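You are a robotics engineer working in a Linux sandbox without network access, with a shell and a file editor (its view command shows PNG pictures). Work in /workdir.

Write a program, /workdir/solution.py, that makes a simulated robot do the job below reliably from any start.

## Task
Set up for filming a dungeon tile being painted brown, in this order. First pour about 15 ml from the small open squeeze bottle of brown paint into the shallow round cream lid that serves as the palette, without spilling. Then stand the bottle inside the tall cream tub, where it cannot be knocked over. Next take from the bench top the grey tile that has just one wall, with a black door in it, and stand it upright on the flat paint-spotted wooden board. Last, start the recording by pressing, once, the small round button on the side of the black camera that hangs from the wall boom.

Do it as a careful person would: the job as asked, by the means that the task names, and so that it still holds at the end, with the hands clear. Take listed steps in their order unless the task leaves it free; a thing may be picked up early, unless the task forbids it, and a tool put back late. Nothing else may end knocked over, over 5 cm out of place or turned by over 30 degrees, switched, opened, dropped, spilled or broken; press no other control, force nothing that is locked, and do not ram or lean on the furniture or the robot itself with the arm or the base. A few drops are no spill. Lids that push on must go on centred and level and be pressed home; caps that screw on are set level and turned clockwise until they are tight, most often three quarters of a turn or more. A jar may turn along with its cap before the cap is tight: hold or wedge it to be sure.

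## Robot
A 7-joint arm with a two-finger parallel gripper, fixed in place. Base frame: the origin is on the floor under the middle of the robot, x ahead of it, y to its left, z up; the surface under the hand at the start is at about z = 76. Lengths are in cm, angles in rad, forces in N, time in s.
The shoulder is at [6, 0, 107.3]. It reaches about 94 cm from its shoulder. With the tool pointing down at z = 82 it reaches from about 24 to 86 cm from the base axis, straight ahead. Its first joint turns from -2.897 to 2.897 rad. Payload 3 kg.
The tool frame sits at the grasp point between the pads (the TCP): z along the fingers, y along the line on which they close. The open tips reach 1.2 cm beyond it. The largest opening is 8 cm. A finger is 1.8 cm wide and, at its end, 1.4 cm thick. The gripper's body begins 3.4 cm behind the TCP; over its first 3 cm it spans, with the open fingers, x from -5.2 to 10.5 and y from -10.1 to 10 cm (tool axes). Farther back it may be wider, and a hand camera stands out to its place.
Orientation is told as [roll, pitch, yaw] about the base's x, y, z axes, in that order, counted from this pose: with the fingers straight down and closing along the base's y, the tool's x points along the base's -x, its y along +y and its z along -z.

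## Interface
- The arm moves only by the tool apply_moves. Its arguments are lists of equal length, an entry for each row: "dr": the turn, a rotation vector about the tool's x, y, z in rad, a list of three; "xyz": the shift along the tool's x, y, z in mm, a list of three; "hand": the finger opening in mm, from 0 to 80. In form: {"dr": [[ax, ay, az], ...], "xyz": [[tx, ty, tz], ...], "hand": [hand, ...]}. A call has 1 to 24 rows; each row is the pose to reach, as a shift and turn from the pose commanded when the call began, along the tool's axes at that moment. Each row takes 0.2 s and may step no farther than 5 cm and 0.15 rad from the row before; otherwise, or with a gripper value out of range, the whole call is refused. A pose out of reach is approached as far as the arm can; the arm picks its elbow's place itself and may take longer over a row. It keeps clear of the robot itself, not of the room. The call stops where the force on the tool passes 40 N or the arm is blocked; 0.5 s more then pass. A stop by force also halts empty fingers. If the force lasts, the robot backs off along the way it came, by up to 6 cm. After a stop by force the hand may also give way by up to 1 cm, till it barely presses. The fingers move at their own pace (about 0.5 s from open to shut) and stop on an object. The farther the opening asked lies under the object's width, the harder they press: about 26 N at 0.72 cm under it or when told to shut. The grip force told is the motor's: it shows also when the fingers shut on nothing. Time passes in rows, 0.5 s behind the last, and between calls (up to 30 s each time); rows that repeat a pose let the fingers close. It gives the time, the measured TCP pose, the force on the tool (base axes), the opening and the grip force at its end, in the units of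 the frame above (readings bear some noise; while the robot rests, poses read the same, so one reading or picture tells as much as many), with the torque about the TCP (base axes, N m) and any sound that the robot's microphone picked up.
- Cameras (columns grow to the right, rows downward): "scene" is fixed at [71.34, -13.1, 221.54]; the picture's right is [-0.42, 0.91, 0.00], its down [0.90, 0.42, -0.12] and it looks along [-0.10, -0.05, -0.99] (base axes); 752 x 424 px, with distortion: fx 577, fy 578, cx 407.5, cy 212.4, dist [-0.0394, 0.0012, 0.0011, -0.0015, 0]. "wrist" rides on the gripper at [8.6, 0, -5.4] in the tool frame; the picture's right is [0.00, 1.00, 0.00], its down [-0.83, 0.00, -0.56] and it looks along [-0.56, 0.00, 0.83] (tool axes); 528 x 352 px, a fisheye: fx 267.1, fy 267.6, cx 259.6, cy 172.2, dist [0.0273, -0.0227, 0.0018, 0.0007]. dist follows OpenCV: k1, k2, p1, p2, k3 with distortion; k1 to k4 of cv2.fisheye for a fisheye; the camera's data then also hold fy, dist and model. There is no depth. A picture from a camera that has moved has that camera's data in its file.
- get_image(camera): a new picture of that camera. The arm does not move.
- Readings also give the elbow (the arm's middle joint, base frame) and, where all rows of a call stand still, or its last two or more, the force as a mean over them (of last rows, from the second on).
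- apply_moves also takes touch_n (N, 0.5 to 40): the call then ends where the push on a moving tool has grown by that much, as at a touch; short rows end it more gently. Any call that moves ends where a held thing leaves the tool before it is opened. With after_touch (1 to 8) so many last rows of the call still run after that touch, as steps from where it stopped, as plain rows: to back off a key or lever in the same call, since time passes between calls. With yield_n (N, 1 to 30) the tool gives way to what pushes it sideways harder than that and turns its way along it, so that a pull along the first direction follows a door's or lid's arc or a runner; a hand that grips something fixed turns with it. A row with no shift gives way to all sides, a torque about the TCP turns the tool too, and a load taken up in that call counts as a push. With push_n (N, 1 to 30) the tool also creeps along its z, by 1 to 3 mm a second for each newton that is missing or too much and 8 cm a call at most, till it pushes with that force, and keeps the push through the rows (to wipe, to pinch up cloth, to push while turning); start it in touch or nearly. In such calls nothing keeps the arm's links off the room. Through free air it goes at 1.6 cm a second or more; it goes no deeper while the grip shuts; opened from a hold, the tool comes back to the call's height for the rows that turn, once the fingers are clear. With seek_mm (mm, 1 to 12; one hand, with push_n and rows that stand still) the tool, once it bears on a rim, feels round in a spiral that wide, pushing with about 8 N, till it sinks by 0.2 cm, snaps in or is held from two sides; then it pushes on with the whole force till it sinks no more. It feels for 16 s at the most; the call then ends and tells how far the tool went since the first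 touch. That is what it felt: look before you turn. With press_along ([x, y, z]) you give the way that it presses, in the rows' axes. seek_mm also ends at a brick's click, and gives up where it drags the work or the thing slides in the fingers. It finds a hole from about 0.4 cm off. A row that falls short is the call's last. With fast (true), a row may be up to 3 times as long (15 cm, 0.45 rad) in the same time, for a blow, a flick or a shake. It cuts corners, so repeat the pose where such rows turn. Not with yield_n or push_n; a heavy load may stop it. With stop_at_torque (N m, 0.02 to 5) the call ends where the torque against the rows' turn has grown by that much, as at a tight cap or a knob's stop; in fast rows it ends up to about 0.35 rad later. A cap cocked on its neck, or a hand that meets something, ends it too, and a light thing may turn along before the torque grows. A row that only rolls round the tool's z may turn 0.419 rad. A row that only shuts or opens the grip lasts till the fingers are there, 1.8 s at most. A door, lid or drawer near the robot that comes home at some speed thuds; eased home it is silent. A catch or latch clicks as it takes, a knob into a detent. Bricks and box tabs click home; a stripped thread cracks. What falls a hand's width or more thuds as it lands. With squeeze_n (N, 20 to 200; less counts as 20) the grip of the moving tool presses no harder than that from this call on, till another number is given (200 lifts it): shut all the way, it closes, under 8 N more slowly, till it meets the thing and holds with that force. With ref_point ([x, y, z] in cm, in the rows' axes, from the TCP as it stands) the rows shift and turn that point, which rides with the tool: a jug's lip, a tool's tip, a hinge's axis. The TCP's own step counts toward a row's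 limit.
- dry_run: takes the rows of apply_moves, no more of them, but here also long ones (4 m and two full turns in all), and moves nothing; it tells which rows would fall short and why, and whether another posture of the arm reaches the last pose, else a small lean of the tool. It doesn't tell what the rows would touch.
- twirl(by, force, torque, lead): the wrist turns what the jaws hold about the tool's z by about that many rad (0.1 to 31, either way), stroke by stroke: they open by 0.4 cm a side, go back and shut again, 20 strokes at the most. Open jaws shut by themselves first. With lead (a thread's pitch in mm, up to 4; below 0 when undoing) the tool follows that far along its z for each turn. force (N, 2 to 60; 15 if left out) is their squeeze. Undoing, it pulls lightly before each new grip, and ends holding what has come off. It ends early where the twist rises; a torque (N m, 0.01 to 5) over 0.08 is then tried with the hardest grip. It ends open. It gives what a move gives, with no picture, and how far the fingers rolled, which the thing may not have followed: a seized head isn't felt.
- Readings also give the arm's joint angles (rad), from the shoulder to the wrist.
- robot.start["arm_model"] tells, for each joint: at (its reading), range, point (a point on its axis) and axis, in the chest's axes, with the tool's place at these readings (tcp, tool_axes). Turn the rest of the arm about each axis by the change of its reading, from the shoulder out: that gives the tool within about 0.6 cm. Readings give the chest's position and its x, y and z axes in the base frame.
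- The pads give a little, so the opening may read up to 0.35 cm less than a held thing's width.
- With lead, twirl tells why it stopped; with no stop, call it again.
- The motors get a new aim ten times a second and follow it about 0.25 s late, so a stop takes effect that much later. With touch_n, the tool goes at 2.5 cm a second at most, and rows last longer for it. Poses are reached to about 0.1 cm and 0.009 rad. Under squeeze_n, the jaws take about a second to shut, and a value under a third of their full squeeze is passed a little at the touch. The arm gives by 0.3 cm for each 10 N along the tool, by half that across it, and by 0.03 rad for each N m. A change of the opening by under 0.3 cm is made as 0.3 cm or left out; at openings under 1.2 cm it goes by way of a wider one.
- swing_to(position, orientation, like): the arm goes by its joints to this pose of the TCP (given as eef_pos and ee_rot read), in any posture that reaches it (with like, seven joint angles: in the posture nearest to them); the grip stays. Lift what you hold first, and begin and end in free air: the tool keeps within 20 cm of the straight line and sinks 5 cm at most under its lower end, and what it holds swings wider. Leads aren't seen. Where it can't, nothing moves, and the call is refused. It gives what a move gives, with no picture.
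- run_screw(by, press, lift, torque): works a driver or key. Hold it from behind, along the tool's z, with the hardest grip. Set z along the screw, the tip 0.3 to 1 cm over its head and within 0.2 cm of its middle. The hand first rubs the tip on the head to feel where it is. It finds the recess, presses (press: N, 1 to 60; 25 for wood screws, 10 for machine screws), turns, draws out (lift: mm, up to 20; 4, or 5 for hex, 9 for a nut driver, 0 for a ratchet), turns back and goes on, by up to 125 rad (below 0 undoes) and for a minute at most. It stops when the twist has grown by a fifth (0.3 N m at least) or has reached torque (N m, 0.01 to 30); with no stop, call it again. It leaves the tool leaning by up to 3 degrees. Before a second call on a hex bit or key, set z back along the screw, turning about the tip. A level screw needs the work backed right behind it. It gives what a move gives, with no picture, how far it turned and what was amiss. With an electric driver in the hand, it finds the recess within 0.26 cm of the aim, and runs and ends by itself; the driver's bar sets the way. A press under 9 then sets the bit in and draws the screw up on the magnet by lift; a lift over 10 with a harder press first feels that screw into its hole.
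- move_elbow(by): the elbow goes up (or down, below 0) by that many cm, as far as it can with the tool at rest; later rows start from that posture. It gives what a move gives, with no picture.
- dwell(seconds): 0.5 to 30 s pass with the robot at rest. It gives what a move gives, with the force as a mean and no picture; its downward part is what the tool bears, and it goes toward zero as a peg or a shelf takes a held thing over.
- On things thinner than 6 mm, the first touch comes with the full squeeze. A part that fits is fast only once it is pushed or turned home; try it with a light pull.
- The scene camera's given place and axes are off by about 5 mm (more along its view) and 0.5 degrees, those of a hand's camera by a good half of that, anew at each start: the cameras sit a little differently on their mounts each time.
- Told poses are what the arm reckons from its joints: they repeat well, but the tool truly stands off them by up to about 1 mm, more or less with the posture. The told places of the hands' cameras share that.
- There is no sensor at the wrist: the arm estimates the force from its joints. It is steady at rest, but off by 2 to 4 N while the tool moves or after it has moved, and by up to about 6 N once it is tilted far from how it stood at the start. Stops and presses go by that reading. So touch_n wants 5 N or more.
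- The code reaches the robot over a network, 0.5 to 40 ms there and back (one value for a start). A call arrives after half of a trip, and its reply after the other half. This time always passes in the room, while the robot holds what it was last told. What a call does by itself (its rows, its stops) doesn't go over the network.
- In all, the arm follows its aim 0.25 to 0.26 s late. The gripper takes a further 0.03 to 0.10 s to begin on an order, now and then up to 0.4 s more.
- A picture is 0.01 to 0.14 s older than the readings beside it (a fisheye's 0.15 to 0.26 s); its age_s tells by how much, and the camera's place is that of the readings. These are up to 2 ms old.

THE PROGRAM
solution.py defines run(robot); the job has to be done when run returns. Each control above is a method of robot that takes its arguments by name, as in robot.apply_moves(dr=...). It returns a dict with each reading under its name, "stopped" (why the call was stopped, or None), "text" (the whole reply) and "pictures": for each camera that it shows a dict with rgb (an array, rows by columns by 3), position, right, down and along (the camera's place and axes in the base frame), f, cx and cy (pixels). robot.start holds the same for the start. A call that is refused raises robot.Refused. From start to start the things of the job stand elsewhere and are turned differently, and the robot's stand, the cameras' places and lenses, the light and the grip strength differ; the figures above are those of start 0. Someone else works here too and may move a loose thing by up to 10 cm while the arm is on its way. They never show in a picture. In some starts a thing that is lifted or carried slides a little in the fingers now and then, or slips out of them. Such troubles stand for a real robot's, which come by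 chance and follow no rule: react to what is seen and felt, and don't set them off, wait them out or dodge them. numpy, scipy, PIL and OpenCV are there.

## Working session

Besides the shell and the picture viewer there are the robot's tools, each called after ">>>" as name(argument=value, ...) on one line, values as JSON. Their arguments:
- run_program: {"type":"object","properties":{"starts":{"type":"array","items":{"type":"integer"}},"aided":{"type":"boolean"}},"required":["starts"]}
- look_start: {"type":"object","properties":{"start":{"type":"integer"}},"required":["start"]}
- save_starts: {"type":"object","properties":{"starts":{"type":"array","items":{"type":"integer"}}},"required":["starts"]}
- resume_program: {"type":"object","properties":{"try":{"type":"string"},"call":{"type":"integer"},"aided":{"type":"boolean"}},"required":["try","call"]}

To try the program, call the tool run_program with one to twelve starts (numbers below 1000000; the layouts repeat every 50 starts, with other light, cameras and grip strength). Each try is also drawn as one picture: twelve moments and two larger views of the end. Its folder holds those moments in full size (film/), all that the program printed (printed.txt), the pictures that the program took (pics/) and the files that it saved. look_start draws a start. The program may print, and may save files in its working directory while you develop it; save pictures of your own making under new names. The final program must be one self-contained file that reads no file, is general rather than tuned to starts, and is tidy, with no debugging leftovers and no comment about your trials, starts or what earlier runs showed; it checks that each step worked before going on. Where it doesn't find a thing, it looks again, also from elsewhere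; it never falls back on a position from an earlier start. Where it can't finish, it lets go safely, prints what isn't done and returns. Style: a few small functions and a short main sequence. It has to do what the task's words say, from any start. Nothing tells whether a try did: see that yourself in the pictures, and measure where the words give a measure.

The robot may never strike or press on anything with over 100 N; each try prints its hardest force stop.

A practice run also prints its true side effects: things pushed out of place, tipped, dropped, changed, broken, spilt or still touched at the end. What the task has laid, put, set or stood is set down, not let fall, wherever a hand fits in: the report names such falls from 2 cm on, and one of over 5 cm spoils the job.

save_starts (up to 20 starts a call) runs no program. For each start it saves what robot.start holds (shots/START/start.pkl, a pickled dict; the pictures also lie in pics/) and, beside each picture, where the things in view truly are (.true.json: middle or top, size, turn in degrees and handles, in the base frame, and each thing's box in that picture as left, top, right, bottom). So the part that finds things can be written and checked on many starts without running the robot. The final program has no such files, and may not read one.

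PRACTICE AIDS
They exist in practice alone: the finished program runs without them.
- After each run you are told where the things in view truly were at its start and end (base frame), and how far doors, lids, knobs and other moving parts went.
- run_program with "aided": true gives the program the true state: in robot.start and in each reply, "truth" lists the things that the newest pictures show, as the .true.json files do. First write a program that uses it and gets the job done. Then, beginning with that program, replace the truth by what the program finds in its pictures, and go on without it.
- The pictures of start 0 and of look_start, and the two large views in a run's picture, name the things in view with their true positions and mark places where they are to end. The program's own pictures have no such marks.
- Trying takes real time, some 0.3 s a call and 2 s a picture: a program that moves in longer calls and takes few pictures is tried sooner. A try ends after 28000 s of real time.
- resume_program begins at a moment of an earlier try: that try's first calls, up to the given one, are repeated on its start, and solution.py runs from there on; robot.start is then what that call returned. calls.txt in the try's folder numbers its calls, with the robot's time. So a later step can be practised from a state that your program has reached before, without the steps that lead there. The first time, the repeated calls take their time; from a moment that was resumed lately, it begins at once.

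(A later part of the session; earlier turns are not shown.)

```bash
cd /workdir && cat src/b_sight.py
```

```text
# ---------------------------------------------------------------- the things

def ball(centre, radius):
    return rings(*[(radius * np.sin(a), radius * np.cos(a)) for a in (0.4, 1, 1.57, 2.14, 2.74)],
                 count=10) + centre


def rod(a, b, radius, pieces):
    ends = np.linspace(a, b, pieces + 1)
    return [np.r_[ball(p, radius), ball(q, radius)] for p, q in zip(ends, ends[1:])]


# Lightness, warmth and greenness against the cutting mat (log units): middle and spread.
COLOURS = {
    "mat": ((0.05, 0, 0), (0.35, 0.04, 0.04)),
    "floor": ((0.1, 0.37, 0.18), (0.3, 0.04, 0.035)),
    "black": ((-0.85, 0.13, 0), (0.3, 0.08, 0.07)),
    "grey": ((0.45, 0.13, 0), (0.3, 0.035, 0.035)),
    "ivory": ((0.5, 0.27, 0.09), (0.4, 0.05, 0.04)),
    "cream": ((0.4, 0.39, 0.18), (0.45, 0.06, 0.045)),
    "tan": ((0.7, 0.46, 0.05), (0.25, 0.09, 0.04)),
    "brown": ((0.1, 0.5, 0.12), (0.3, 0.11, 0.05)),
    "paint": ((0, 0.62, 0.16), (0.2, 0.1, 0.05)),
    "wet": ((0.45, 1.15, 0.3), (0.3, 0.22, 0.12)),
    "green": ((0, 0.15, 0.5), (0.35, 0.25, 0.17)),
}
BOTTLE_HEIGHT, BOTTLE_RADIUS, MOUTH_RADIUS = 10.1, 1.6, 0.55
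LID_HEIGHT, LID_RIM, LID_BORE, LID_FLOOR = 1.8, 2.8, 2.55, 0.28
TUB_HEIGHT, TUB_FLOOR, BOARD_HEIGHT = 8.0, 0.4, 0.6
WALL_MIDDLE, WALL_THICKNESS, TILE_WIDTH = 1.85, 1.4, 5.1
BUTTON = np.array([-2.9, 2.3, 27.5])  # on the camera's side; it is pressed along the camera's x
KNOB, KNOB_RADIUS = np.array([-4.8, 4.36, 27.8]), 1.35  # the top of the clamp knob beside it

# Each thing is a list of convex parts (colours, points); later parts hide earlier ones.
FLOOR_PARTS = [("grey black brown", box((-2.55, 2.55), (-2.55, 2.55), (0, 0.85))),
               ("grey", box((-2.3, 2.3), (-2.3, 2.3), [0.85]))]
WALL_PARTS = [("grey black", box((1.15, 2.55), (-2.55, 2.55), (0.8, 5.8))),
              ("grey", box((1.3, 2.4), (-2.4, 2.4), [5.8]))]
CAMERA_BODY = apply(shift(z=26.5) @ turn("x", 15 * DEG), box((-2.4, 1.8), (-3.9, 4.6), (-1.5, 1.5)))
BOOM = [(-0.6, 2.8, 30), (3.6, 5.3, 69), (13.3, 33, 74.5)]
SHAPES = {
    "bottle": [("brown green ivory", rings((1.6, 0.1), (1.6, 4.7))),
               ("paint", rings((1.6, 4.8), (1.6, 7))),
               ("brown", rings((1.6, 7), (1.6, 8), (0.65, 9))),
               ("brown ivory", rings((0.62, 9), (0.62, 10.1)))],
    "lid": [("ivory", rings((2.92, 0), (2.92, 1.8))), ("ivory brown wet", rings((2.5, 1.8)))],
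    "tub": [("cream", rings((3.1, 0), (3.65, 8)))],
    "cup": [("black", rings((2.6, 0), (3.1, 5)))],
    "board": [("tan", box(np.linspace(-7, 7, 5), np.linspace(-5.5, 5.5, 5), (0, 0.6)))],
    "tile": FLOOR_PARTS + WALL_PARTS,
    "floor tile": FLOOR_PARTS,
    "corner tile": FLOOR_PARTS + [(c, apply(turn("z", a), p)) for c, p in WALL_PARTS for a in (0, np.pi / 2)],
    "camera": [("black grey", CAMERA_BODY)] + [("black", part) for part in
               [ball(KNOB + (1, 0, 0), KNOB_RADIUS), ball((0.2, -0.2, 24.2), 1.2)]
               + rod(*BOOM[:2], 0.9, 3) + rod(*BOOM[1:], 0.9, 2)],
}
# For a first search: the colour, (radius, height) of rings inside the thing and of a ring beside it.
PROBES = {
    "bottle": ("brown", [(0.5, 5), (0.5, 6.5), (0.5, 8)], (3.5, 6.5)),
    "lid": ("ivory", [(2.5, 1.8), (1.8, 1)], (4.3, 1)),
    "tub": ("cream", [(3.2, 8), (2.5, 4), (2.5, 1)], (6, 4)),
    "cup": ("black", [(0.5, 3), (2, 3)], (5.5, 3)),
    "board": ("tan", [(2.5, 0.6), (4.8, 0.6)], (10, 0.6)),
    "tile": ("grey", [(0.8, 0.9), (2, 0.9), (1.8, 3)], (5, 0.9)),
    "camera": ("black", [(1, 27), (2, 27)], (7.5, 27)),
}
ROUND = ("bottle", "lid", "tub", "cup")
# How the tile can come to rest: upright, on its back, on either side, on its face.
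TILE_RESTS = [UPRIGHT, shift(-2.9, 0, 2.55) @ turn("y", 90 * DEG), shift(0, 2.9, 2.55) @ turn("x", 90 * DEG),
              shift(0, -2.9, 2.55) @ turn("x", -90 * DEG), shift(2.3, 0, 2.56) @ turn("y", -126.2 * DEG)]
# The side of the held bottle's label that the hand camera sees.
LABEL = np.array([rings((BOTTLE_RADIUS, z), count=120)[40:81] for z in np.arange(0.1, 5.3, 0.07)])


# ---------------------------------------------------------------- seeing

class View:
    """A picture, its colours measured against the mat, and the pixels that the robot hides."""

    def __init__(self, picture, robot_parts=(), misplaced=0.0):
        self.camera, self.eye = picture, np.array(picture["position"]) + misplaced
        self.axes = np.array([picture["right"], picture["down"], picture["along"]])
        self.rgb = picture["rgb"].astype(np.float32)
        red, green, blue = cv2.split(np.log(cv2.GaussianBlur(self.rgb, (0, 0), 0.8) + 8))
        self.tint = np.dstack([(red + green + blue) / 3, red - blue, 2 * green - red - blue])
        self.open, self.slack = np.ones(red.shape, np.float32), 1.0
        self.hide(robot_parts)
        self.open[cv2.dilate(self.rgb.max(2), np.ones((9, 9))) < 8] = 0
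        tints = cv2.blur(self.tint, (5, 5))[self.open > 0][::7]
        mat = np.median(tints[tints[:, 1] <= np.percentile(tints[:, 1], 15)], 0)
        for _ in range(3):
            mat = np.median(tints[(abs(tints - mat) < (0.5, 0.1, 0.1)).all(1)], 0)
        self.light = self.tint[..., 0].copy()
        self.tint -= mat
        self.tint[..., 0] = np.maximum(self.tint[..., 0], -1)

    def hide(self, parts):
        self.maps = {}
        for part in parts:
            if ((part - self.eye) @ self.axes[2]).min() > 0:
                cv2.fillConvexPoly(self.open, self.outline(part), 0, shift=4)

    def project(self, points):
        x, y, z = np.moveaxis((np.asarray(points) - self.eye) @ self.axes.T, -1, 0)
        k = self.camera["dist"]
        if self.camera["model"] == "fisheye":
            side = np.hypot(x, y) + 1e-9
            angle = np.minimum(np.arctan2(side, z), 1.5)
            scale = angle * np.polyval([*k[::-1], 1], angle ** 2) / side
            u, v = x * scale, y * scale
        else:
            x, y = np.clip([x, y] / np.maximum(z, 1), -2, 2)
            rr = x * x + y * y
            scale = np.polyval([k[4], k[1], k[0], 1], rr)
            u = x * scale + 2 * k[2] * x * y + k[3] * (rr + 2 * x * x)
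            v = y * scale + 2 * k[3] * x * y + k[2] * (rr + 2 * y * y)
        return np.stack([self.camera["f"] * u + self.camera["cx"],
                         self.camera["fy"] * v + self.camera["cy"]], -1).astype(np.float32)

    def outline(self, points):
        """The convex outline of points, in sixteenths of a pixel."""
        return (cv2.convexHull(self.project(points))[:, 0] * 16).round().astype(np.int32)

    def sample(self, image, points):
        """What an image of this view holds at a two-dimensional array of points (0 outside)."""
        return cv2.remap(image, self.project(points), None, cv2.INTER_LINEAR)

    def fitness(self, colour, slack=1.0):
        middle, spread = np.float32(COLOURS[colour])
        return np.exp(-0.5 * (((self.tint - middle) / spread) ** 2).sum(2) / slack ** 2)

    def lenient(self):
        """Widens the colours, for a near look that shows gloss and shade."""
        self.maps, self.slack = {}, 1.5
        return self

    def shows(self, colours):
        """For each pixel +1 where it has one of these colours, -1 where not, 0 where hidden."""
        if colours not in self.maps:
            own = sum(self.fitness(colour, self.slack) for colour in colours.split()) / self.slack ** 3
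            other = 0.02 / self.slack ** 3 + (0 if colours == "mat" else self.fitness("mat"))
            self.maps[colours] = (own - other) / (own + other) * self.open
        return self.maps[colours]

    def match(self, shape, pose, rim=0):
        """How well a shape at a pose explains the picture: (evidence, area) in square cm.

        With rim, a band that wide round the shape must not have its colour."""
        parts = [apply(pose, points) for _, points in shape]
        outlines = [self.outline(part) for part in parts]
        pixels = [np.linalg.norm(part.mean(0) - self.eye) / self.camera["f"] for part in parts]
        band, corners = int(rim / pixels[0] + 2) if rim else 0, np.concatenate(outlines) // 16
        low = np.maximum(corners.min(0) - band - 2, 0)
        high = np.minimum(corners.max(0) + band + 3, self.open.shape[::-1])
        if (high <= low).any():
            return np.zeros(2)
        window = np.s_[low[1]:high[1], low[0]:high[0]]
        votes, cover = np.zeros((2, *self.open[window].shape), np.float32)
        for (colours, _), outline, pixel in zip(shape, outlines, pixels):
            part = cv2.fillConvexPoly(np.zeros(votes.shape, np.uint8), outline - 16 * low, 255,
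                                      cv2.LINE_AA, 4) * np.float32(1 / 255)
            votes += part * (self.shows(colours)[window] * np.float32(pixel ** 2) - votes)
            cover += part * (np.float32(pixel ** 2) - cover)
        if band:
            beside = cv2.dilate(cover, np.ones((2 * band + 1,) * 2)) * (cv2.dilate(cover, np.ones((3, 3))) == 0)
            votes -= beside * np.maximum(self.shows(shape[0][0].split()[0])[window], 0)
        return np.array([votes.sum(), (cover * self.open[window]).sum()])

    def contour(self, shape, pose):
        """The share of a shape's outline that has its colours inside and others outside."""
        colours = " ".join(sorted({colour for part, _ in shape for colour in part.split()}))
        outlines = [self.outline(apply(pose, points)) for _, points in shape]
        corners = np.concatenate(outlines) // 16
        low, high = np.maximum(corners.min(0) - 12, 0), np.minimum(corners.max(0) + 13, self.open.shape[::-1])
        if (high <= low).any():
            return np.zeros(2)
        window = np.s_[low[1]:high[1], low[0]:high[0]]
        cover, seen = np.zeros(4 * (high - low)[::-1], np.uint8), self.open[window]
        for outline in outlines:
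            cv2.fillConvexPoly(cover, 4 * (outline - 16 * low) + 24, 255, shift=4)
        cover = cv2.resize(cover, seen.shape[::-1], interpolation=cv2.INTER_AREA) * seen / 255
        edge = cover * cv2.GaussianBlur(seen, (0, 0), 4) - seen * cv2.GaussianBlur(cover, (0, 0), 4)
        return np.array([(edge * self.shows(colours)[window]).sum(), abs(edge).sum()])

    def markings(self, bottle):
        """The edges on the label of a bottle at this pose, as a unit vector."""
        edges = np.array(np.gradient(self.sample(self.tint, apply(bottle, LABEL))[..., ::2], axis=(0, 1)))
        edges /= np.sqrt((edges ** 2).sum((0, 3), keepdims=True) + 0.04)
        return edges.ravel() / (np.linalg.norm(edges) + 1e-9)


def climb(score, start, steps, halvings):
    """Pattern search for the highest score near start."""
    best, top, steps = np.array(start, float), score(start), np.array(steps, float)
    for _ in range(halvings):
        for _ in range(12):
            before = top
            for step in np.diag(steps)[steps > 0]:
                for trial in (best + step, best - step):
                    value = score(trial)
                    if value > top:
                        best, top = trial, value
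                        break
            if top == before:
                break
        steps /= 2
    return best, top


def fit(name, views, place, rest=UPRIGHT, any_yaw=True):
    """The place near this one where the thing fits best, and the evidence for it."""
    def score(trial):
        return sum(view.match(SHAPES[name], standing(trial) @ rest)[0] for view in views)

    steps = np.array([0.8, 0.8, 0 if name in ROUND else 0.2])
    starts = [place]
    if any_yaw and name not in ROUND:
        starts = sorted(([*place[:2], yaw] for yaw in np.arange(0, 360, 15) * DEG), key=score)[-4:]
    place = max((climb(score, start, steps, 1) for start in starts), key=lambda found: found[1])[0]
    return climb(score, place, steps / 2, 3)


def refine(name, views, place, rest=UPRIGHT):
    """The place close to this one where the thing's outline is sharpest, and how sharp (up to 1)."""
    def score(trial):
        contrast, length = sum(view.contour(SHAPES[name], standing(trial) @ rest) for view in views)
        return contrast / (length + 20)

    steps = np.array([0.4, 0.4, 0 if name in ROUND else 0.08])
    starts = place + box((-0.8, 0, 0.8), (-0.8, 0, 0.8), [0])
    return climb(score, max(starts, key=score), steps, 5)


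def grid(middle, reach, cell):
    line = np.arange(-reach, reach + cell / 2, cell)
    return np.stack(np.meshgrid(middle[0] + line, middle[1] + line, [BENCH], indexing="ij"), -1)[:, :, 0]


def candidates(name, views, middle, reach, count):
    """The places on the mat round middle that look most like the thing by colour and size."""
    def around(layer, radius):
        size = int(round(radius / 0.5))
        ring = cv2.circle(np.zeros((2 * size + 1,) * 2, np.float32), (size, size), size, 1)
        return cv2.filter2D(np.float32(layer), -1, ring / ring.sum())

    colour, inside, beside = PROBES[name]
    cells = grid(middle, reach + 12, 0.5)
    score = 0
    for (radius, height), weight in [(probe, 1 / len(inside)) for probe in inside] + [(beside, -1)]:
        layer = sum(view.sample(view.shows(colour), cells + (0, 0, height)) for view in views)
        seen = sum(view.sample(view.open, cells + (0, 0, height)) for view in views)
        score += weight * around(layer / (seen + 0.3), radius)
    mat = np.max([view.sample(view.shows("mat"), cells) for view in views], 0) > 0
    score[around(mat, beside[0]) < 0.35] = -9
    score[np.linalg.norm(cells[..., :2] - middle[:2], axis=2) > reach] = -9
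    score[abs(np.linalg.norm(cells[..., :2], axis=2) - 68) > 36] = -9
    peaks = (score == cv2.dilate(score, np.ones((11, 11)))) & (score > 0.25)
    return cells[peaks][np.argsort(-score[peaks])[:count]] * (1, 1, 0)


def find(name, views, middle, reach, rests=(UPRIGHT,), count=5):
    """Fits the thing at its likeliest places; gives (quality up to 1, place, rest)s, the best first."""
    found = []
    for spot in candidates(name, views, middle, reach, count):
        place, evidence, rest = max([(*fit(name, views, spot, rest), rest) for rest in rests], key=lambda f: f[1])
        votes, area = sum(view.match(SHAPES[name], standing(place) @ rest, 0.8) for view in views)
        if name == "tile":
            rival = max(fit(other, views, spot)[1] for other in ("floor tile", "corner tile"))
            votes = min(votes, 4 * (evidence - rival) + 0.3 * area)
        found.append((votes, area, place, rest))
    most = max([entry[1] for entry in found], default=0)
    return sorted([(votes / (0.7 * area + 0.3 * most + 3), place, rest) for votes, area, place, rest in found],
                  key=lambda entry: -entry[0])
```

```bash
cd /workdir && cat src/c_arm.py
```

```text
# ---------------------------------------------------------------- the arm

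# Balls (x, y, z, radius) round the links, from the shoulder with all joints at zero ...
LINK_BALLS = {
    2: [(0, 0, 14, 7), (2, 0, 23, 7), (8.2, 4, 31.6, 7.5), (8.2, -4, 31.6, 7.5)],
    3: [(1, 0, 41, 7)],
    4: [(0, 0, 47, 6), (0, 4, 52, 5.5), (0, 7.5, 57, 4), (0, 8.7, 63, 4.3), (0, 7.5, 70, 6)],
    5: [(0, 0, 70, 5.5), (-8.8, 0, 66.5, 5.5), (-8.8, 0, 72, 5)],
}
# ... and round the hand and its camera, in the tool frame.
HAND_BALLS = [(0, y, z, 2.9) for y in (-8, -4, 0, 4, 8) for z in (-5.7, -9)] + [
    (-3.2, 0, -7, 3), (-4, 0, -5, 1.6), (9.4, 0, -6.8, 2.5), (5.5, 0, -8.5, 1.6), (0, 0, -14, 5),
    (0, -6.5, -13.5, 3.2)]
LOAD_BALLS = {"bottle": [(0, 0, z, 1.9) for z in (1.2, 3.2, 5.2, 7.2)] + [(0, 0, 9.5, 0.9)],
              "tile": [(x, y, 1.2, 1.9) for x in (-1.3, 1.3) for y in (-1.3, 1.3)]
              + [(WALL_MIDDLE, y, 4.5, 1.6) for y in (-1.4, 1.4)]}
# What the hand camera sees of a shut finger on the +y side, and of the hand's body.
FINGER = [box((-1, 1), (-0.1, 1.55), (-0.6, 1.2)),
          np.r_[box((-1, 1), (0.7, 1.8), [-0.4]), box((-1, 1), (1.1, 2.8), (-2, -3.5))]]
PALM = [box((-2, 1), (y, y + 3), (-3.05, -6)) for y in range(-12, 12, 3)]
POST, POST_RADIUS = np.array([-15.3, 17.1]), 3.0  # the upright on the robot's own stand
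REST = np.array([0, -0.3, 0, 2.0, 0, 1.4, -0.7])
FOLDED = np.array([0, -0.7, 0, 2.3, 0, 1.54, 0])


def span(a, b):
    """How far postures are apart."""
    return np.linalg.norm(np.subtract(a, b) * [2, 2, 1.5, 1.5, 1, 1, 0.7], axis=-1)


class Arm:
    """Kinematics, clearance and movements of the robot."""

    def __init__(self, robot):
        self.robot, self.now = robot, robot.start
        model = robot.start["arm_model"]
        chest = shift(*robot.start["chest position"])
        self.low, self.high = np.array(model["range"]).T
        self.axes, self.points = np.array(model["axis"]), apply(chest, model["point"])
        self.axes /= np.linalg.norm(self.axes, axis=1, keepdims=True)
        self.zero = np.array(model["at"])
        self.tool = chest @ shift(*model["tcp"])
        self.tool[:3, :3] = Rotation.from_matrix(np.transpose(model["tool_axes"])).as_matrix()
        straight = np.linalg.inv(self.links(np.zeros((1, 7)))[:, 0]) @ shift(*self.points[1])
        self.balls = [(j, apply(straight[j], np.array(b)[:, :3]), np.array(b)[:, 3])
                      for j, b in LINK_BALLS.items()]
        wrist = robot.start["pictures"]["wrist"]
        self.misplaced = self.mount_error(View(wrist))
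        self.eye = apply(np.linalg.inv(self.pose), wrist["position"]) + self.misplaced
        self.sight = self.pose[:3, :3].T @ wrist["along"]
        self.opening = 8.0
        self.held = self.width = self.grip = None  # what is in the hand; grip: the tool's pose in its frame
        self.first_grip = self.label = None  # the grip on the bottle and its markings, as it was taken
        self.obstacles = cKDTree([[0, 0, 0]])

    @property
    def joints(self):
        return np.array(self.now["joint angles"])

    @property
    def pose(self):
        pose = shift(*self.now["eef_pos"])
        pose[:3, :3] = Rotation.from_euler("xyz", self.now["ee_rot"]).as_matrix()
        return pose @ DOWN

    def links(self, joints):
        """For each joint and posture, how the link behind it has moved since the start."""
        moved = np.tile(np.eye(4), (7, len(joints), 1, 1))
        for j, (axis, point) in enumerate(zip(self.axes, self.points)):
            cross = np.cross(np.eye(3), axis)
            angle = (joints[:, j] - self.zero[j])[:, None, None]
            spin = np.eye(3) + np.sin(angle) * cross + (1 - np.cos(angle)) * (cross @ cross)
            moved[j, :, :3, :3], moved[j, :, :3, 3] = spin, point - spin @ point
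            if j:
                moved[j] = moved[j - 1] @ moved[j]
        return moved

    def forward(self, joints):
        return self.links(np.atleast_2d(joints))[6] @ self.tool

    def solve(self, poses, joints, rounds):
        """Least-change inverse kinematics; gives the postures and which of them are there."""
        for _ in range(rounds):
            links = self.links(joints)
            tool = links[6] @ self.tool
            axes = np.einsum("jnab,jb->nja", links[:, :, :3, :3], self.axes)
            points = np.einsum("jnab,jb->nja", links[:, :, :3], np.c_[self.points, np.ones(7)])
            rates = np.concatenate([np.cross(axes, tool[:, None, :3, 3] - points) / 30, axes], 2)
            spin = Rotation.from_matrix(poses[:, :3, :3] @ tool[:, :3, :3].swapaxes(1, 2))
            error = np.c_[(poses - tool)[:, :3, 3] / 30, spin.as_rotvec()]
            damped = rates.swapaxes(1, 2) @ rates + 5e-4 * np.eye(6)
            step = (rates @ np.linalg.solve(damped, error[..., None]))[..., 0]
            step /= np.maximum(1, abs(step).max(1, keepdims=True) / 0.4)
            joints = np.clip(joints + step, self.low + 0.05, self.high - 0.05)
        return joints, np.linalg.norm(error, axis=1) < 4e-3

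    def body(self, joints):
        """The balls round arm, hand and load: their centres for each posture, and their radii."""
        links = self.links(joints)
        hand = np.array(HAND_BALLS + [(0, side * (self.now["finger_gap"] / 2 + y), z, r) for side in (-1, 1)
                                      for y, z, r in ((0.7, 0.2, 1.1), (1.8, -2.2, 1.3))])
        if self.held:
            load = np.array(LOAD_BALLS[self.held])
            hand = np.r_[hand, np.c_[apply(np.linalg.inv(self.grip), load[:, :3]), load[:, 3]]]
        balls = self.balls + [(6, apply(self.tool, hand[:, :3]), hand[:, 3])]
        centres = [c @ links[j, :, :3, :3].swapaxes(1, 2) + links[j, :, None, :3, 3] for j, c, _ in balls]
        return np.concatenate(centres, 1), np.concatenate([r for _, _, r in balls])

    def clearance(self, joints):
        """The least room between the balls and the obstacles, the bench or the robot's trunk."""
        centres, radii = self.body(joints)
        room = np.minimum(self.obstacles.query(centres, distance_upper_bound=12)[0], 12)
        room = np.minimum(room, centres[..., 2] - BENCH + 1)
        room = np.minimum(room, np.linalg.norm(centres[..., :2] - POST, axis=2) - POST_RADIUS + 1)
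        trunk = centres[:, 10:] - self.points[1]
        trunk[..., 2] = np.maximum(trunk[..., 2] - 10, 0)
        room[:, 10:] = np.minimum(room[:, 10:], np.linalg.norm(trunk, axis=2) - 12)
        return (room - radii).min(1)

    def rate(self, ways, joints):
        """Follows ways of poses from these postures; gives their least room and their strain."""
        room, strain = np.full(len(ways), 3.0), np.zeros(len(ways))
        joints, alive = joints.copy(), np.arange(len(ways))
        for step in range(ways.shape[1]):
            new, there = self.solve(ways[alive, step], joints[alive], 5)
            there &= abs(new - joints[alive]).max(1) < 0.7
            joints[alive] = new
            slack = np.minimum(new - self.low, self.high - new).min(1)
            slack = np.minimum(slack, new[:, 3] - 0.45)
            strain[alive] = np.maximum(strain[alive], np.maximum(0, 0.3 - slack) * 10)
            room[alive] = np.where(there & (slack > 0.08), np.minimum(room[alive], self.clearance(new)), -99)
            alive = alive[room[alive] > -1]
            if not len(alive):
                break
        return room, strain

    def plan(self, ways, costs=0.0, need=0.5, tries=4):
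        """Ranks ways (lists of poses) by room, ease and cost; gives (number, first posture)s."""
        ways = np.array(ways)
        number = np.tile(np.arange(len(ways)), tries)
        seeds = np.tile(REST, (len(number), 1))
        seeds[:, 0] = np.arctan2(ways[number, 0, 1, 3], ways[number, 0, 0, 3])
        seeds += RANDOM.normal(size=seeds.shape) * [0.3, 0.3, 0.4, 0.3, 0.8, 0.5, 1.3]
        seeds[:len(ways)] = self.joints
        joints, there = self.solve(ways[number, 0], seeds, 25)
        number, joints = number[there], joints[there]
        if not len(number):
            return []
        room, strain = self.rate(ways[number], joints)
        cost = ((costs + np.zeros(len(ways)))[number] - room + strain + 0.3 * abs(joints[:, 2])
                + 0.25 * np.linalg.norm(joints - self.joints, axis=1))
        self.last_plan = number, room, strain, cost
        return [(number[k], joints[k]) for k in np.argsort(cost) if room[k] >= need]

    def lean(self, joints):
        """How far from upright the held thing is in these postures."""
        grip = self.grip[2, :3] if self.held else np.zeros(3)
        return np.arccos(np.clip(self.forward(joints)[:, 2, :3] @ grip, -1, 1))

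    def waypoints(self, goal, count=1500):
        """Postures round the direct way to goal; half of them draw the tool in and up, but don't tip it."""
        direct = np.linspace(self.joints, goal, count)
        spread = np.array([0.5, 0.4, 0.4, 0.4, 0.6, 0.5, 0.8]) * RANDOM.uniform(0.15, 1, (count, 1))
        nodes = np.clip(direct + RANDOM.normal(size=direct.shape) * spread, self.low + 0.1, self.high - 0.1)
        poses = between(self.pose, self.forward(goal)[0], count)
        poses[:, :3, 3] = self.forward(nodes)[:, :3, 3] * RANDOM.uniform((0.3, 0.3, 1), 1, (count, 3))
        poses[:, 2, 3] = RANDOM.uniform(BENCH + 12, BENCH + 45, count)
        nodes[::2] = self.solve(poses[::2], nodes[::2], 10)[0]
        return RANDOM.permutation(nodes)

    def route(self, goal, margin=3.0):
        """Postures that lead clear of everything to goal, or None: a tree grows from each end."""
        def spare(joints):
            return np.where(self.lean(joints) < most_lean, self.clearance(joints), -99)

        def advance(a, b):
            line = np.linspace(a, b, int(span(a, b) / 0.06) + 3)
            need = np.minimum(margin, (tight + 2 * span(line[:, None], ends)).min(1))
            blocked = np.nonzero(spare(line) < need)[0]
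            return line[max(blocked[0] - 3, 0)] if len(blocked) else b

        def shorten(path):
            last = next(k for k in range(len(path))[::-1] if k < 2 or advance(path[0], path[k]) is path[k])
            return path[:1] + (shorten(path[last:]) if last else [])

        ends, nodes = np.array([self.joints, goal]), self.waypoints(goal)
        tight, most_lean = self.clearance(ends) - 0.3, max(*self.lean(ends), 35 * DEG) + 8 * DEG
        nodes = nodes[spare(nodes) > margin + 1][:300]
        trees = [[[end]] for end in ends]
        for count, target in enumerate([goal, *nodes[np.argsort(span(nodes[:, None], ends).sum(1))]]):
            for tree in trees[::(-1) ** count]:
                path = tree[np.argmin(span([path[-1] for path in tree], target))]
                target = advance(path[-1], target)
                tree.append(path + [target])
            if trees[0][-1][-1] is trees[1][-1][-1]:
                return shorten(trees[0][-1] + trees[1][-1][-2::-1])
        return None

    def swing(self, joints):
        pose = self.forward(joints)[0]
        angles = Rotation.from_matrix((pose @ DOWN)[:3, :3]).as_euler("xyz")
        self.now = self.robot.swing_to(position=pose[:3, 3].tolist(), orientation=angles.tolist(),
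                                       like=joints.tolist())
        self.check()

    def lost(self):
        return bool(self.held) and self.now["finger_gap"] < self.width - 0.6

    def check(self, may_touch=False):
        if self.lost():
            raise Trouble(f"the {self.held} slipped out of the fingers")
        if self.now["stopped"] and not may_touch:
            raise Trouble("the arm was stopped: " + self.now["stopped"])

    def wait(self, seconds):
        self.now = self.robot.dwell(seconds=seconds)
        self.check()

    def travel(self, goal):
        """Takes the arm clear of everything to a posture; tells whether it got there."""
        path = self.route(goal)
        if path is None:
            return False
        try:
            for a, b in zip(path, path[1:]):
                for posture in np.linspace(a, b, int(abs(b - a).max() / 0.7) + 2)[1:]:
                    self.swing(posture)
        except self.robot.Refused:
            return False
        return True

    def move(self, *goals, step=2.5, swivel=0.1, rest=1, **options):
        """Moves the tool straight through these poses; with touch_n, tells whether it was stopped."""
        rows = [self.pose]
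        for goal in goals:
            distance, angle = apart(rows[-1], goal)
            rows += list(between(rows[-1], goal, int(max(distance / step, angle / swivel)) + 1))
        rows = rows[1:] + rows[-1:] * rest
        for k in range(0, len(rows), 24):
            steps = np.linalg.inv(self.pose) @ rows[k:k + 24]
            self.now = self.robot.apply_moves(
                dr=Rotation.from_matrix(steps[:, :3, :3]).as_rotvec().tolist(),
                xyz=(steps[:, :3, 3] * 10).tolist(), hand=[self.opening * 10] * len(steps), **options)
            self.check("touch_n" in options)
            if self.now["stopped"]:
                break
        return bool(self.now["stopped"])

    def open(self, opening):
        self.held, self.opening = None, opening
        self.move(self.pose, rest=3, squeeze_n=20)

    def gaze(self, target, heading, dip, distance, aside=0.0):
        """The tool pose at which the hand camera looks down at target, turned aside by so much."""
        lean = np.pi / 2 - dip - np.arccos(self.sight[2])
        eye = shift(*target) @ turn("z", heading) @ turn("y", dip) @ shift(-distance)
        return eye @ turn("z", aside) @ turn("y", -dip) @ leaning(0, lean) @ shift(*-self.eye)

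    def mount_error(self, view):
        """How far the hand camera is from its told place, judged by the pads' edges in its picture."""
        y = self.now["finger_gap"] / 2 + 0.9
        edges = [(np.linspace((0.9, y, -0.25), (0.9, y, 0.95), 8), (0, 0.1, 0)),
                 (np.linspace((0.7, y, -0.45), (-0.6, y, -0.45), 8), (0, 0, -0.15)),
                 (np.linspace((0.9, y + 0.1, 1.15), (0.9, y + 0.4, 1.15), 3), (0, 0, -0.12))]
        sides = [np.concatenate([(line + sign * np.array(to_white)) * (1, mirror, 1)
                                 for line, to_white in edges for mirror in (-1, 1)]) for sign in (1, -1)]

        def contrast(errors):
            white, black = [view.sample(view.light, apply(self.pose, side - np.reshape(errors, (-1, 1, 3))))
                            for side in sides]
            return np.tanh(white - black).mean(1)

        errors = box(*[np.linspace(-1.2, 1.2, 25)] * 3)
        return climb(lambda error: contrast(error)[0], errors[np.argmax(contrast(errors))], [0.05] * 3, 4)[0]

    def view(self, picture):
        centres, radii = self.body(self.joints[None])
        parts = [ball(centre, radius * 1.1 + 0.3) for centre, radius in zip(centres[0], radii)]
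        if picture["model"] != "fisheye":
            return View(picture, parts)
        half = self.now["finger_gap"] / 2
        hand = PALM + [(part + (0, half, 0)) * (1, side, 1) for part in FINGER for side in (-1, 1)]
        return View(picture, parts[:4] + [apply(self.pose, part) for part in hand],
                    self.pose[:3, :3] @ self.misplaced)

    def follow_slide(self, view):
        """Allows for the bottle's slide in the fingers, by where its label now shows."""
        def grip(slide):
            return shift(slide[0], 0, slide[1]) @ self.first_grip @ turn("y", slide[2])

        def misfit(slide):
            return 0.3 * slide[0] ** 2 - view.markings(tool @ np.linalg.inv(grip(slide))) @ self.label

        tool = self.pose
        start = min(box([0], np.arange(-0.6, 1.3, 0.15), np.arange(-10, 37, 2) * DEG), key=misfit)
        best = minimize(misfit, start, method="Nelder-Mead",
                        options={"initial_simplex": [start, *start + np.diag([0.1, 0.1, 0.02])], "xatol": 2e-3})
        distance, angle = apart(self.grip, grip(best.x))
        note("slide", (best.x * (1, 1, 57.3)).round(2), round(best.fun, 2))
        if best.fun < -0.2 and (distance > 0.2 or angle > 1.1 * DEG):
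            self.grip = grip(best.x)
            brief(f"follow {(best.x * (1, 1, 57.3)).round(1)}")

    def look(self, camera="wrist"):
        view = self.view(self.robot.get_image(camera=camera)["pictures"][camera])
        if camera == "wrist" and self.held == "bottle":
            self.follow_slide(view)
        return view
```

```bash
cd /workdir && cat src/d_scene.py
```

```text
# ---------------------------------------------------------------- the bench

def solid(parts, per_cm=2):
    """Points that fill these convex parts."""
    share = np.linspace(0, 1, 13)[:, None, None, None]
    points = np.concatenate([(p[:, None] * share + p * (1 - share)).reshape(-1, 3) for p in parts])
    return np.unique((points * per_cm).round(), axis=0) / per_cm


THINGS = {"board": 7.5, "bottle": 1.6, "lid": 2.9, "tub": 3.7, "tile": 3.2}  # with their radii
SOLIDS = {name: solid([points for _, points in SHAPES[name]]) for name in THINGS}
SOLIDS["camera"] = solid([points for _, points in SHAPES["camera"][:3]]
                         + rod((-0.5, 2, 31), BOOM[1], 2, 3) + rod(*BOOM[1:], 2.5, 2))
CLEAR_CUP = solid([rings((2.8, 0), (4, 10))])  # only the dark water in it shows


class Scene:
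    """Where the things of the job stand, and how high all else on the bench reaches."""

    def __init__(self, arm):
        self.arm, self.places, self.rests, self.cups = arm, {}, {}, []
        self.cells = grid((0, 0), 115, 1.0)
        self.levels = np.arange(0, 42, 1.5)
        self.heights = np.where(np.linalg.norm(self.cells[..., :2], axis=2) > 33, 42.0, 0.0)
        self.drift = np.zeros(3)
        above = arm.robot.start["pictures"]["scene"]
        self.middle = above["position"] + np.multiply(
            above["along"], (BENCH - above["position"][2]) / above["along"][2])

    def pose(self, name):
        return standing(self.places[name]) @ self.rests[name]

    def carve(self, view):
        """Wherever the view goes through to the mat or the floor, nothing stands that high."""
        free = (view.fitness("mat") + view.fitness("floor")) * view.open > 0.06 + view.fitness("black")
        free = np.pad(cv2.erode(cv2.medianBlur(np.uint8(free), 7), cv2.getStructuringElement(cv2.MORPH_ELLIPSE, (5, 5))), 1)
        for level in self.levels:
            rows, columns = np.nonzero(self.heights > level)
            pixels = view.project(self.cells[rows, columns] + (0, 0, level)) + 1.5
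            u, v = np.clip(pixels, 0, np.array(free.shape[::-1]) - 1).astype(int).T
            self.heights[rows[free[v, u] > 0], columns[free[v, u] > 0]] = level

    def unblock(self, view):
        """Leaves out of a view what the boom and the thing in the hand hide."""
        arm = self.arm
        poses = {"camera": self.pose("camera")}
        if arm.held:
            poses[arm.held] = arm.pose @ np.linalg.inv(arm.grip)
        view.hide([apply(pose, (points[:, None] + ball(0, 0.3)[::7]).reshape(-1, 3))
                   for name, pose in poses.items() for _, points in SHAPES[name]])
        return view

    def look(self, camera="wrist"):
        view = self.arm.look(camera)
        if camera == "scene":
            view.eye = view.eye + self.drift
        self.carve(view)
        return view

    def avoid(self, but=None):
        """Tells the arm what to keep clear of."""
        full = self.levels + 0.1 < self.heights[..., None]
        full[..., 0] = False
        rows, columns, levels = np.nonzero(full & ~binary_erosion(full, border_value=1))
        points = [self.cells[rows, columns] + self.levels[levels, None] * (0, 0, 1)]
        points += [apply(standing(place), CLEAR_CUP) for place in self.cups]
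        points += [apply(self.pose(name), SOLIDS[name]) for name in self.places if name not in (but, self.arm.held)]
        self.arm.obstacles = cKDTree(np.concatenate(points))

    def go(self, ways, costs=0.0, but=None, need=0.5, tries=4):
        """Takes the arm to the first pose of the best of these ways and gives its number.

        The ways themselves may come close to the thing named in but."""
        for less, more in ((0, 1), (0.5, 3), (1, 3)):
            self.avoid(but)
            ranked = self.arm.plan(ways, costs, need - less, tries * more)
            self.avoid()
            for number, joints in ranked[:8]:
                if self.arm.travel(joints):
                    return number
            brief("tight")
        raise Trouble("no clear way for the arm")

    def spot(self, name, views, middle, reach, rests=(UPRIGHT,)):
        """Notes the thing's place if these views show it within reach of middle."""
        found = find(name, views, middle, reach, rests)
        good = bool(found) and found[0][0] > 0.25
        if good:
            _, self.places[name], self.rests[name] = found[0]
        return good

    def survey(self):
        """Looks over the bench from the folded arm, from more sides until all is found."""
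        arm, hand, above = self.arm, [], []
        ahead = np.arctan2(self.middle[1], self.middle[0] - 6)
        here = np.clip(arm.joints[0] - ahead, -0.4, 0.4)
        for sides in ([here, np.copysign(0.75, here), -np.copysign(0.75, here)], [-0.3, 0.3], [1.1, -1.1]):
            for side in sides:
                arm.travel(FOLDED + [np.clip(ahead + side, -2.4, 1.65), 0, 0, 0, 0, 0, 0.65 * side])
                hand.append(arm.look())
                above.append(arm.look("scene"))
                if len(hand) == 1 and self.spot("camera", hand + above, self.middle, 70):
                    arm.obstacles = cKDTree(apply(self.pose("camera"), SOLIDS["camera"]))
            if self.take_stock(hand, above[-2:]):
                return
        raise Trouble("not found: " + ", ".join(sorted({"camera", *THINGS} - set(self.places))))

    def take_stock(self, hand, above):
        """Finds all things and obstacles in these views; tells whether nothing is missing."""
        views, self.places = hand + above, {}
        if not (self.spot("camera", views, self.middle, 70)
                and self.spot("board", [self.unblock(view) for view in views], self.middle, 70)):
            return False
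        by_hand, from_above = (fit("board", some, self.places["board"], any_yaw=False)[0] for some in (hand, above))
        drift = np.clip(by_hand - from_above, -2.5, 2.5) * (1, 1, 0)
        self.drift += drift
        for view in above:
            view.eye = view.eye + drift
        if not all([self.spot(name, views, self.middle, 70) for name in ("camera", *THINGS)[1:]]):
            return False
        self.cups = [place for quality, place, _ in find("cup", views, self.middle, 70, count=8) if quality > 0.2]
        for view in views:
            self.carve(view)
        for name, radius in THINGS.items():
            self.heights[np.linalg.norm(self.cells[..., :2] - self.places[name][:2], axis=2) < radius + 2] = 0
        return True

    def gaze(self, name, distances, shun=None):
        """Brings the hand camera to look at a thing, past what is held; gives its heading."""
        target = (*self.places[name][:2], BENCH + 2)
        options = list(product(HEADINGS, (40 * DEG, 50 * DEG, 62 * DEG), distances,
                               (-0.45, 0.45) if self.arm.held else (0,)))
        costs = [abs(dip - 0.87) * 4 + distance / 3 + (0 if shun is None else 4 * np.cos(heading - shun))
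                 for heading, dip, distance, _ in options]
        ways = [[self.arm.gaze(target, *option)] for option in options]
        return options[self.go(ways, costs, need=1.5, tries=2)][0]

    def inspect(self, name):
        """Measures a thing in a near look, if need be from a new place, and gives that view."""
        for _ in range(4):
            view = self.look()
            if self.confirm(name, view):
                return view
            self.gaze(name, (17, 21, 26))
        raise Trouble(f"the {name} doesn't stay in its place")

    def search(self, name):
        """Looks for a thing that isn't where it was, from one side after another."""
        views, heading, rests = [], None, TILE_RESTS if name == "tile" else [UPRIGHT]
        for reach in (14, 14, 22, 35):
            heading = self.gaze(name, (20 + reach / 2, 30 + reach / 2), heading)
            views += [self.unblock(self.look(camera)) for camera in ("wrist", "scene")]
            if self.spot(name, views, self.places[name], reach, rests) and len(views) > 2:
                brief(f"found {name} {self.pose(name)[:3, 3].round(1)} up {self.pose(name)[2, :3].round(1)}")
                return
        raise Trouble(f"the {name} isn't to be found")

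    def confirm(self, name, view=None):
        """Measures a thing from where the hand is, or searches; tells whether it has stayed put."""
        view, old = self.unblock(view or self.look()).lenient(), self.places[name]
        place, sharpness = refine(name, [view], old, self.rests[name])
        note("confirm", name, (place - old).round(2), round(sharpness, 2))
        if sharpness < 0.38 or np.linalg.norm((place - old) * (1, 1, 4)) > 1.8:
            brief(f"lost {name} {(place - old).round(2)} {sharpness:.2f}")
            self.search(name)
            return False
        self.places[name] = place
        return True

    def reach(self, name, way, options, costs=0.0, **limits):
        """Goes to the head of the best way(*option) to a thing that is still there; gives that option."""
        for _ in range(4):
            option = options[self.go([way(*option) for option in options], costs, but=name, **limits)]
            if self.confirm(name):
                return option
        raise Trouble(f"the {name} doesn't stay in its place")
```

```bash
cd /workdir && cat src/e_job.py
```

```text
# ---------------------------------------------------------------- taking and setting down

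def take(scene, name, grips, costs, width):
    """Picks a thing up with the best of these grips (tool poses in the thing's frame)."""
    arm = scene.arm

    def way(grip):
        tool = scene.pose(name) @ grip
        return [tool @ shift(z=-back) for back in (11, 8, 5, 2.5, 0)] + [shift(z=up) @ tool for up in (3, 6)]

    opening = min(8.0, 2.5 * width + 1)
    for _ in range(4):
        arm.open(opening)
        grip, = scene.reach(name, way, list(product(grips)), costs)
        arm.move(way(grip)[2])
        if not scene.confirm(name):
            continue
        poses = way(grip)
        if not arm.move(poses[4], touch_n=10):
            arm.open(0)
            if abs(arm.now["finger_gap"] - width) < 0.45:
                if name == "bottle":
                    grip = arm.first_grip = turn("z", -np.arctan2(grip[1, 2], grip[0, 2])) @ grip
                    arm.label = arm.look().markings(arm.pose @ np.linalg.inv(grip))
                arm.held, arm.width, arm.grip = name, arm.now["finger_gap"], grip
                arm.move(poses[-1], step=1.5)
                return
            arm.open(opening)
        brief(f"missed {name} {arm.now['finger_gap']}")
        arm.move(poses[0])
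        scene.search(name)
    raise Trouble(f"the {name} can't be gripped")


def set_down(scene, goal):
    """Lowers the held thing till it stands at the pose goal, lets go and draws the hand up."""
    arm, name = scene.arm, scene.arm.held
    above, tool = arm.pose, goal @ arm.grip
    if arm.move(shift(z=2.5) @ tool, touch_n=6):
        arm.move(above)
        raise Trouble(f"the {name} met something on its way down")
    touched = arm.move(shift(z=-0.3) @ tool, step=0.25, touch_n=5)
    note("down", touched, (arm.pose - tool)[:3, 3].round(2), arm.now["force"])
    arm.open(min(8.0, arm.width + 2.8))
    scene.places[name] = np.array([goal[0, 3], goal[1, 3], np.arctan2(goal[1, 0], goal[0, 0])])
    scene.rests[name] = shift(z=goal[2, 3] - BENCH)
    arm.move(shift(z=4) @ tool, step=1)
    arm.move(shift(z=4) @ tool @ shift(z=-7))


def lowering(goal, grip):
    """The tool's way down to where the held thing has the pose goal, and its way out."""
    tool = goal @ grip
    return [shift(z=z) @ tool for z in (6, 3, 0)] + [shift(z=4) @ tool @ shift(z=-back) for back in (0, 3.5, 7)]


def free_hand(scene):
    """Looks for what has slipped out of the hand, or stands what it holds where it came from."""
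    arm, name = scene.arm, scene.arm.held
    if arm.lost():
        scene.places[name][:2] = arm.pose[:2, 3]
        arm.open(8)
        scene.search(name)
    elif name:
        goals = [standing([*scene.places[name][:2], heading]) for heading in HEADINGS]
        set_down(scene, goals[scene.go([lowering(goal, arm.grip) for goal in goals])])


def attempt(step, scene, *arguments):
    """Does a step; after a trouble it begins again with the hand free."""
    for _ in range(3):
        try:
            return step(scene, *arguments)
        except Trouble as trouble:
            brief(f"TROUBLE {trouble}"[:70])
            free_hand(scene)
    return step(scene, *arguments)


# ---------------------------------------------------------------- the bottle

WANTED, ML_PER_CM, PUDDLE_HEIGHT = 15.0, 20.0, 0.6
FIRST_TILT, ML_PER_DEGREE = 86.0, 2.7


def hold_bottle(scene):
    """Takes the bottle by its shoulder, anew if it has slid far in the fingers."""
    arm = scene.arm
    if arm.held and (np.array(apart(arm.grip, arm.first_grip)) > (0.6, 20 * DEG)).any():
        brief("regrip")
        free_hand(scene)
    if not arm.held:
        grips = [shift(z=8.0) @ leaning(heading, lean * DEG) for lean in (46, 35) for heading in HEADINGS]
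        take(scene, "bottle", grips, np.repeat([0, 2.5], len(HEADINGS)), 2 * BOTTLE_RADIUS)


def pouring(lid, heading, height, tilt):
    """The pose of the bottle that has its lip over the lid's middle at this tilt."""
    height = max(height, BOTTLE_HEIGHT * np.cos(tilt) + 1.05 * np.sin(tilt) + 2.5)
    return (shift(*lid[:3, 3]) @ turn("z", heading) @ shift(0.9, 0, height) @ turn("y", tilt)
            @ shift(-MOUTH_RADIUS, 0, -BOTTLE_HEIGHT))


def steepest_fall(view, image, lid, radii, heights):
    """The (radius, height) along this line at which the image falls most, on the lid's far side."""
    arcs = [rings(circle, count=150)[np.r_[-20:21]] for circle in np.broadcast(radii, heights)]
    fall = -np.gradient(view.sample(image, apply(lid, arcs)).mean(1))
    weights = np.maximum(fall - 0.7 * fall.max(), 1e-9) * (abs(np.arange(len(fall)) - fall.argmax()) < 10)
    return weights @ np.transpose(np.broadcast_arrays(radii, heights)) / weights.sum()


def gauge(view, place):
    """The ml in the lid: by the paint's height on the far wall, or by the spread of a first puddle."""
    lid = standing([*place[:2], np.arctan2(*(place[:2] - view.eye[:2])[::-1])])
    floor = apply(lid, rings((0.5, PUDDLE_HEIGHT), (1.3, PUDDLE_HEIGHT), (1.7, PUDDLE_HEIGHT)) + (0.7, 0, 0))
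    covered = np.mean(view.sample(view.tint, floor[None])[..., 1] > 0.7)
    red, _, blue = cv2.split(view.rgb)
    rim = steepest_fall(view, red, lid, LID_RIM + np.linspace(-0.4, 0.4, 33), LID_HEIGHT)[0]
    lid = lid @ shift(rim - LID_RIM)
    level = steepest_fall(view, red - 0.6 * blue, lid, LID_BORE, np.linspace(-1.5, LID_HEIGHT, 133))[1]
    note("  covered", round(covered, 2), "rim", round(rim, 2), "level", round(level, 2))
    return max(7 * covered, ML_PER_CM * (level - LID_FLOOR) * (covered > 0.5))


def pour_portion(scene, tilt):
    """Holds the bottle at a tilt over the lid till it stops running; ends with the lid in view beside it."""
    arm = scene.arm

    def way(heading, roll, height):
        lid = scene.pose("lid")
        poses = [pouring(lid, heading, height, angle * DEG) @ turn("z", roll) @ arm.grip
                 for angle in np.linspace(42, tilt, 6)]
        aside = (np.linalg.inv(poses[0]) @ lid)[1, 3]
        return [poses[0] @ shift(y=aside - np.copysign(7, aside))] + poses[1:]

    hold_bottle(scene)
    options = list(product(HEADINGS, (-0.05, 0.05, -0.3, 0.3, -0.6, 0.6, -0.9, 0.9), (4.4, 6.5, 8.5)))
    option = scene.reach("lid", way, options, [abs(roll) + height for _, roll, height in options], tries=2)
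    note("pour option", np.round(option, 2))
    try:
        arm.move(*way(*option)[1:-1], swivel=0.08)
        for _ in range(3):
            arm.look()
            if apart(arm.pose, way(*option)[-1])[1] > 0.5 * DEG:
                arm.move(way(*option)[-1], swivel=0.05)
            arm.wait(4)
        brief(f"({arm.lean(arm.joints)[0] / DEG:.1f})")
    finally:
        arm.move(*way(*option)[-2:0:-1], swivel=0.08, rest=8)
    arm.move(way(*option)[0], step=1.5)


def pour(scene):
    """Tilts the bottle a little farther each time, till the lid holds what is wanted."""
    tilt = FIRST_TILT
    for _ in range(10):
        attempt(pour_portion, scene, tilt)
        amount = gauge(attempt(Scene.inspect, scene, "lid"), scene.places["lid"])
        brief(f"ml {amount:.1f}")
        if amount > WANTED - 1.5:
            return
        tilt += np.clip((WANTED - amount) / ML_PER_DEGREE, 0.5, 3.5)
    raise Trouble("the lid doesn't fill")


def stow_bottle(scene):
    """Lowers the bottle into the tub as deep as the fingers, which don't fit in, allow."""
    arm = scene.arm

    def goal(heading, short):
        tips = apply(arm.grip, box((-0.9, 0.9), [0], [1.1]))[:, 2].min()
        return standing([*scene.places["tub"][:2], heading]) @ shift(-short, 0, max(TUB_FLOOR, TUB_HEIGHT + 0.5 - tips))

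    def way(*option):
        return [goal(*option) @ shift(x, 0, 8.3) @ arm.grip for x in (-6, 0)] + lowering(goal(*option), arm.grip)

    hold_bottle(scene)
    options = list(product(HEADINGS, (0, 0.8)))
    option = scene.reach("tub", way, options, [3 * short for _, short in options])
    arm.move(way(*option)[1])
    arm.look()
    arm.move(way(*option)[1])
    set_down(scene, goal(*option))
    scene.look()


# ---------------------------------------------------------------- the tile

def tile_grips(rest):
    """Grips on the top of the wall or, where that lies on the bench, across the tile; and their width."""
    leans = np.array([0, -15, 15, -30, 30, -38, 38, -45, 45, -52, 52, -60, 60]) * DEG
    if abs(rest[2, 0]) < 0.5:
        grips, width = [shift(WALL_MIDDLE, 0, 4.8) @ leaning(side * np.pi / 2, lean)
                        for lean in leans for side in (-1, 1)], WALL_THICKNESS
    else:
        grips, width = [shift(1.0, 0, 4.3) @ leaning(heading, lean)
                        for lean in leans for heading in (0, np.pi)], TILE_WIDTH
    return [grip for grip in grips if (rest @ grip)[2, 2] < -0.45], width


def on_board(scene):
    tile = np.linalg.inv(scene.pose("board")) @ scene.pose("tile")
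    return tile[2, 2] > 0.9 and (abs(tile[:2, 3]) < (4, 2.5)).all()


def move_tile(scene):
    arm = scene.arm

    def goal(heading):
        return scene.pose("board") @ turn("z", heading) @ shift(z=BOARD_HEIGHT)

    def way(heading, grip):
        return [shift(z=9) @ goal(heading) @ grip] + lowering(goal(heading), grip)

    def cost(grip):
        possible = arm.plan([way(heading, grip) for heading in HEADINGS], need=0)
        return 1.5 * np.arccos(-grip[2, 2]) + (0 if len(possible) > 5 else 3 if possible else 30)

    grips, width = tile_grips(scene.rests["tile"])
    scene.avoid("board")
    take(scene, "tile", grips, [cost(grip) for grip in grips], width)
    heading, grip = scene.reach("board", way, list(product(HEADINGS, [arm.grip])))
    arm.move(way(heading, grip)[1])
    set_down(scene, goal(heading))
    scene.inspect("tile")
    if not on_board(scene):
        raise Trouble("the tile doesn't stand on the board")


# ---------------------------------------------------------------- the button

def brightest(views, poses, middle, bright, dark):
    """The one of these poses of the camera at which a circle about middle is brighter than others."""
    total = 0
    for view in views:
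        light = [view.sample(view.light, (apply(turn("y", np.pi / 2), rings((radius, 0), count=20)) + middle)
                             @ poses[:, :3, :3].swapaxes(1, 2) + poses[:, None, :3, 3])
                 for radius in (bright, *dark)]
        total += np.tanh(3 * (light[0] - np.max(light[1:], 0))).mean(1) / len(views)
    return poses[np.argmax(total)], total.max()


def find_button(views, camera):
    """The camera's pose by the bright ring of the button and the knob's cap, and how clear they are."""
    for reach, count in ((1.8, 29), (0.15, 7)):
        line = np.linspace(-reach, reach, count)
        poses = np.array([camera @ shift(*step) for step in box(line, line, line[abs(line) < 0.3])])
        camera, ring = brightest(views, poses, BUTTON, 0.47, (0.2, 0.8))
    poses = np.array([camera @ shift(*BUTTON) @ turn("z", angle * DEG) @ shift(*-BUTTON) for angle in range(-18, 19)])
    camera, cap = brightest(views, poses, KNOB, 0.15, (0.5,))
    note("ring", round(ring, 2), "cap", round(cap, 2))
    return camera, ring


def presses(eye):
    """Tool poses in the camera's frame that put a corner of the shut fingers on the button, and their costs."""
    fingers = solid([box((-0.9, 0.9), (-1.42, 1.42), (-0.5, 1.15)),
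                     np.r_[box((-0.9, 0.9), (-1.5, 1.5), [-0.5]), box((-0.9, 0.9), (-2.7, 2.7), [-2.1])]], 8)
    tools, costs = [], []
    for heading, dip, spin in product((-16, -8, 0, 15, 30), (-30, -15, 0, 15, 30, 45), range(0, 360, 15)):
        tool = leaning(heading * DEG, (90 - dip) * DEG) @ turn("z", spin * DEG)
        corners = apply(tool, box((-0.8, 0.8), (-1.3, 1.3), [1.15]))
        second, lead = corners[np.argsort(corners[:, 0])[-2:]]
        tool = shift(*(BUTTON - lead)) @ tool
        beside = apply(tool, fingers) - KNOB
        room = np.linalg.norm(beside[beside[:, 0] > -0.4, 1:], axis=1).min() - KNOB_RADIUS
        sight = BUTTON - apply(tool @ shift(z=-6), eye)
        square = sight[0] / np.linalg.norm(sight)
        if room > 0.3 and lead[0] - second[0] > 0.15 and square > 0.6:
            tools.append(tool)
            costs.append(-6 * room - 6 * square)
    return tools, np.array(costs)


def press_button(scene):
    """Finds the button in two looks and presses it in one stroke, till it clicks."""
    arm = scene.arm
    arm.open(0)
    tools, costs = presses(arm.eye)

    def way(camera, tool):
        return [camera @ tool @ shift(0, -3, -8), camera @ tool @ shift(0, 2, -5), camera @ shift(-3) @ tool]

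    camera = scene.pose("camera")
    tool = tools[scene.go([way(camera, tool) for tool in tools], costs, need=0.3)]
    views = [scene.look()]
    camera, clear = find_button(views, camera)
    arm.move(way(camera, tool)[1])
    camera, clear = find_button(views + [scene.look()], camera)
    brief(f"button {apply(camera, BUTTON).round(2)} yaw {np.arctan2(camera[1, 0], camera[0, 0]) / DEG:.0f} q {clear:.2f} axis {tool[:3, 2].round(2)}")
    arm.move(way(camera, tool)[2])
    arm.move(camera @ shift(1.0) @ tool, step=0.2, touch_n=10)
    heard = arm.now.get("heard") or ""
    brief(f"depth {(np.linalg.inv(camera) @ arm.pose - tool)[:3, 3].round(2)} {heard}")
    arm.move(*way(camera, tool)[::-1])
    if "click" not in heard:
        raise Trouble("the button didn't click")


# ---------------------------------------------------------------- the job

def run(robot):
    scene = Scene(Arm(robot))
    scene.survey()
    pour(scene)
    attempt(stow_bottle, scene)
    attempt(move_tile, scene)
    attempt(press_button, scene)
```

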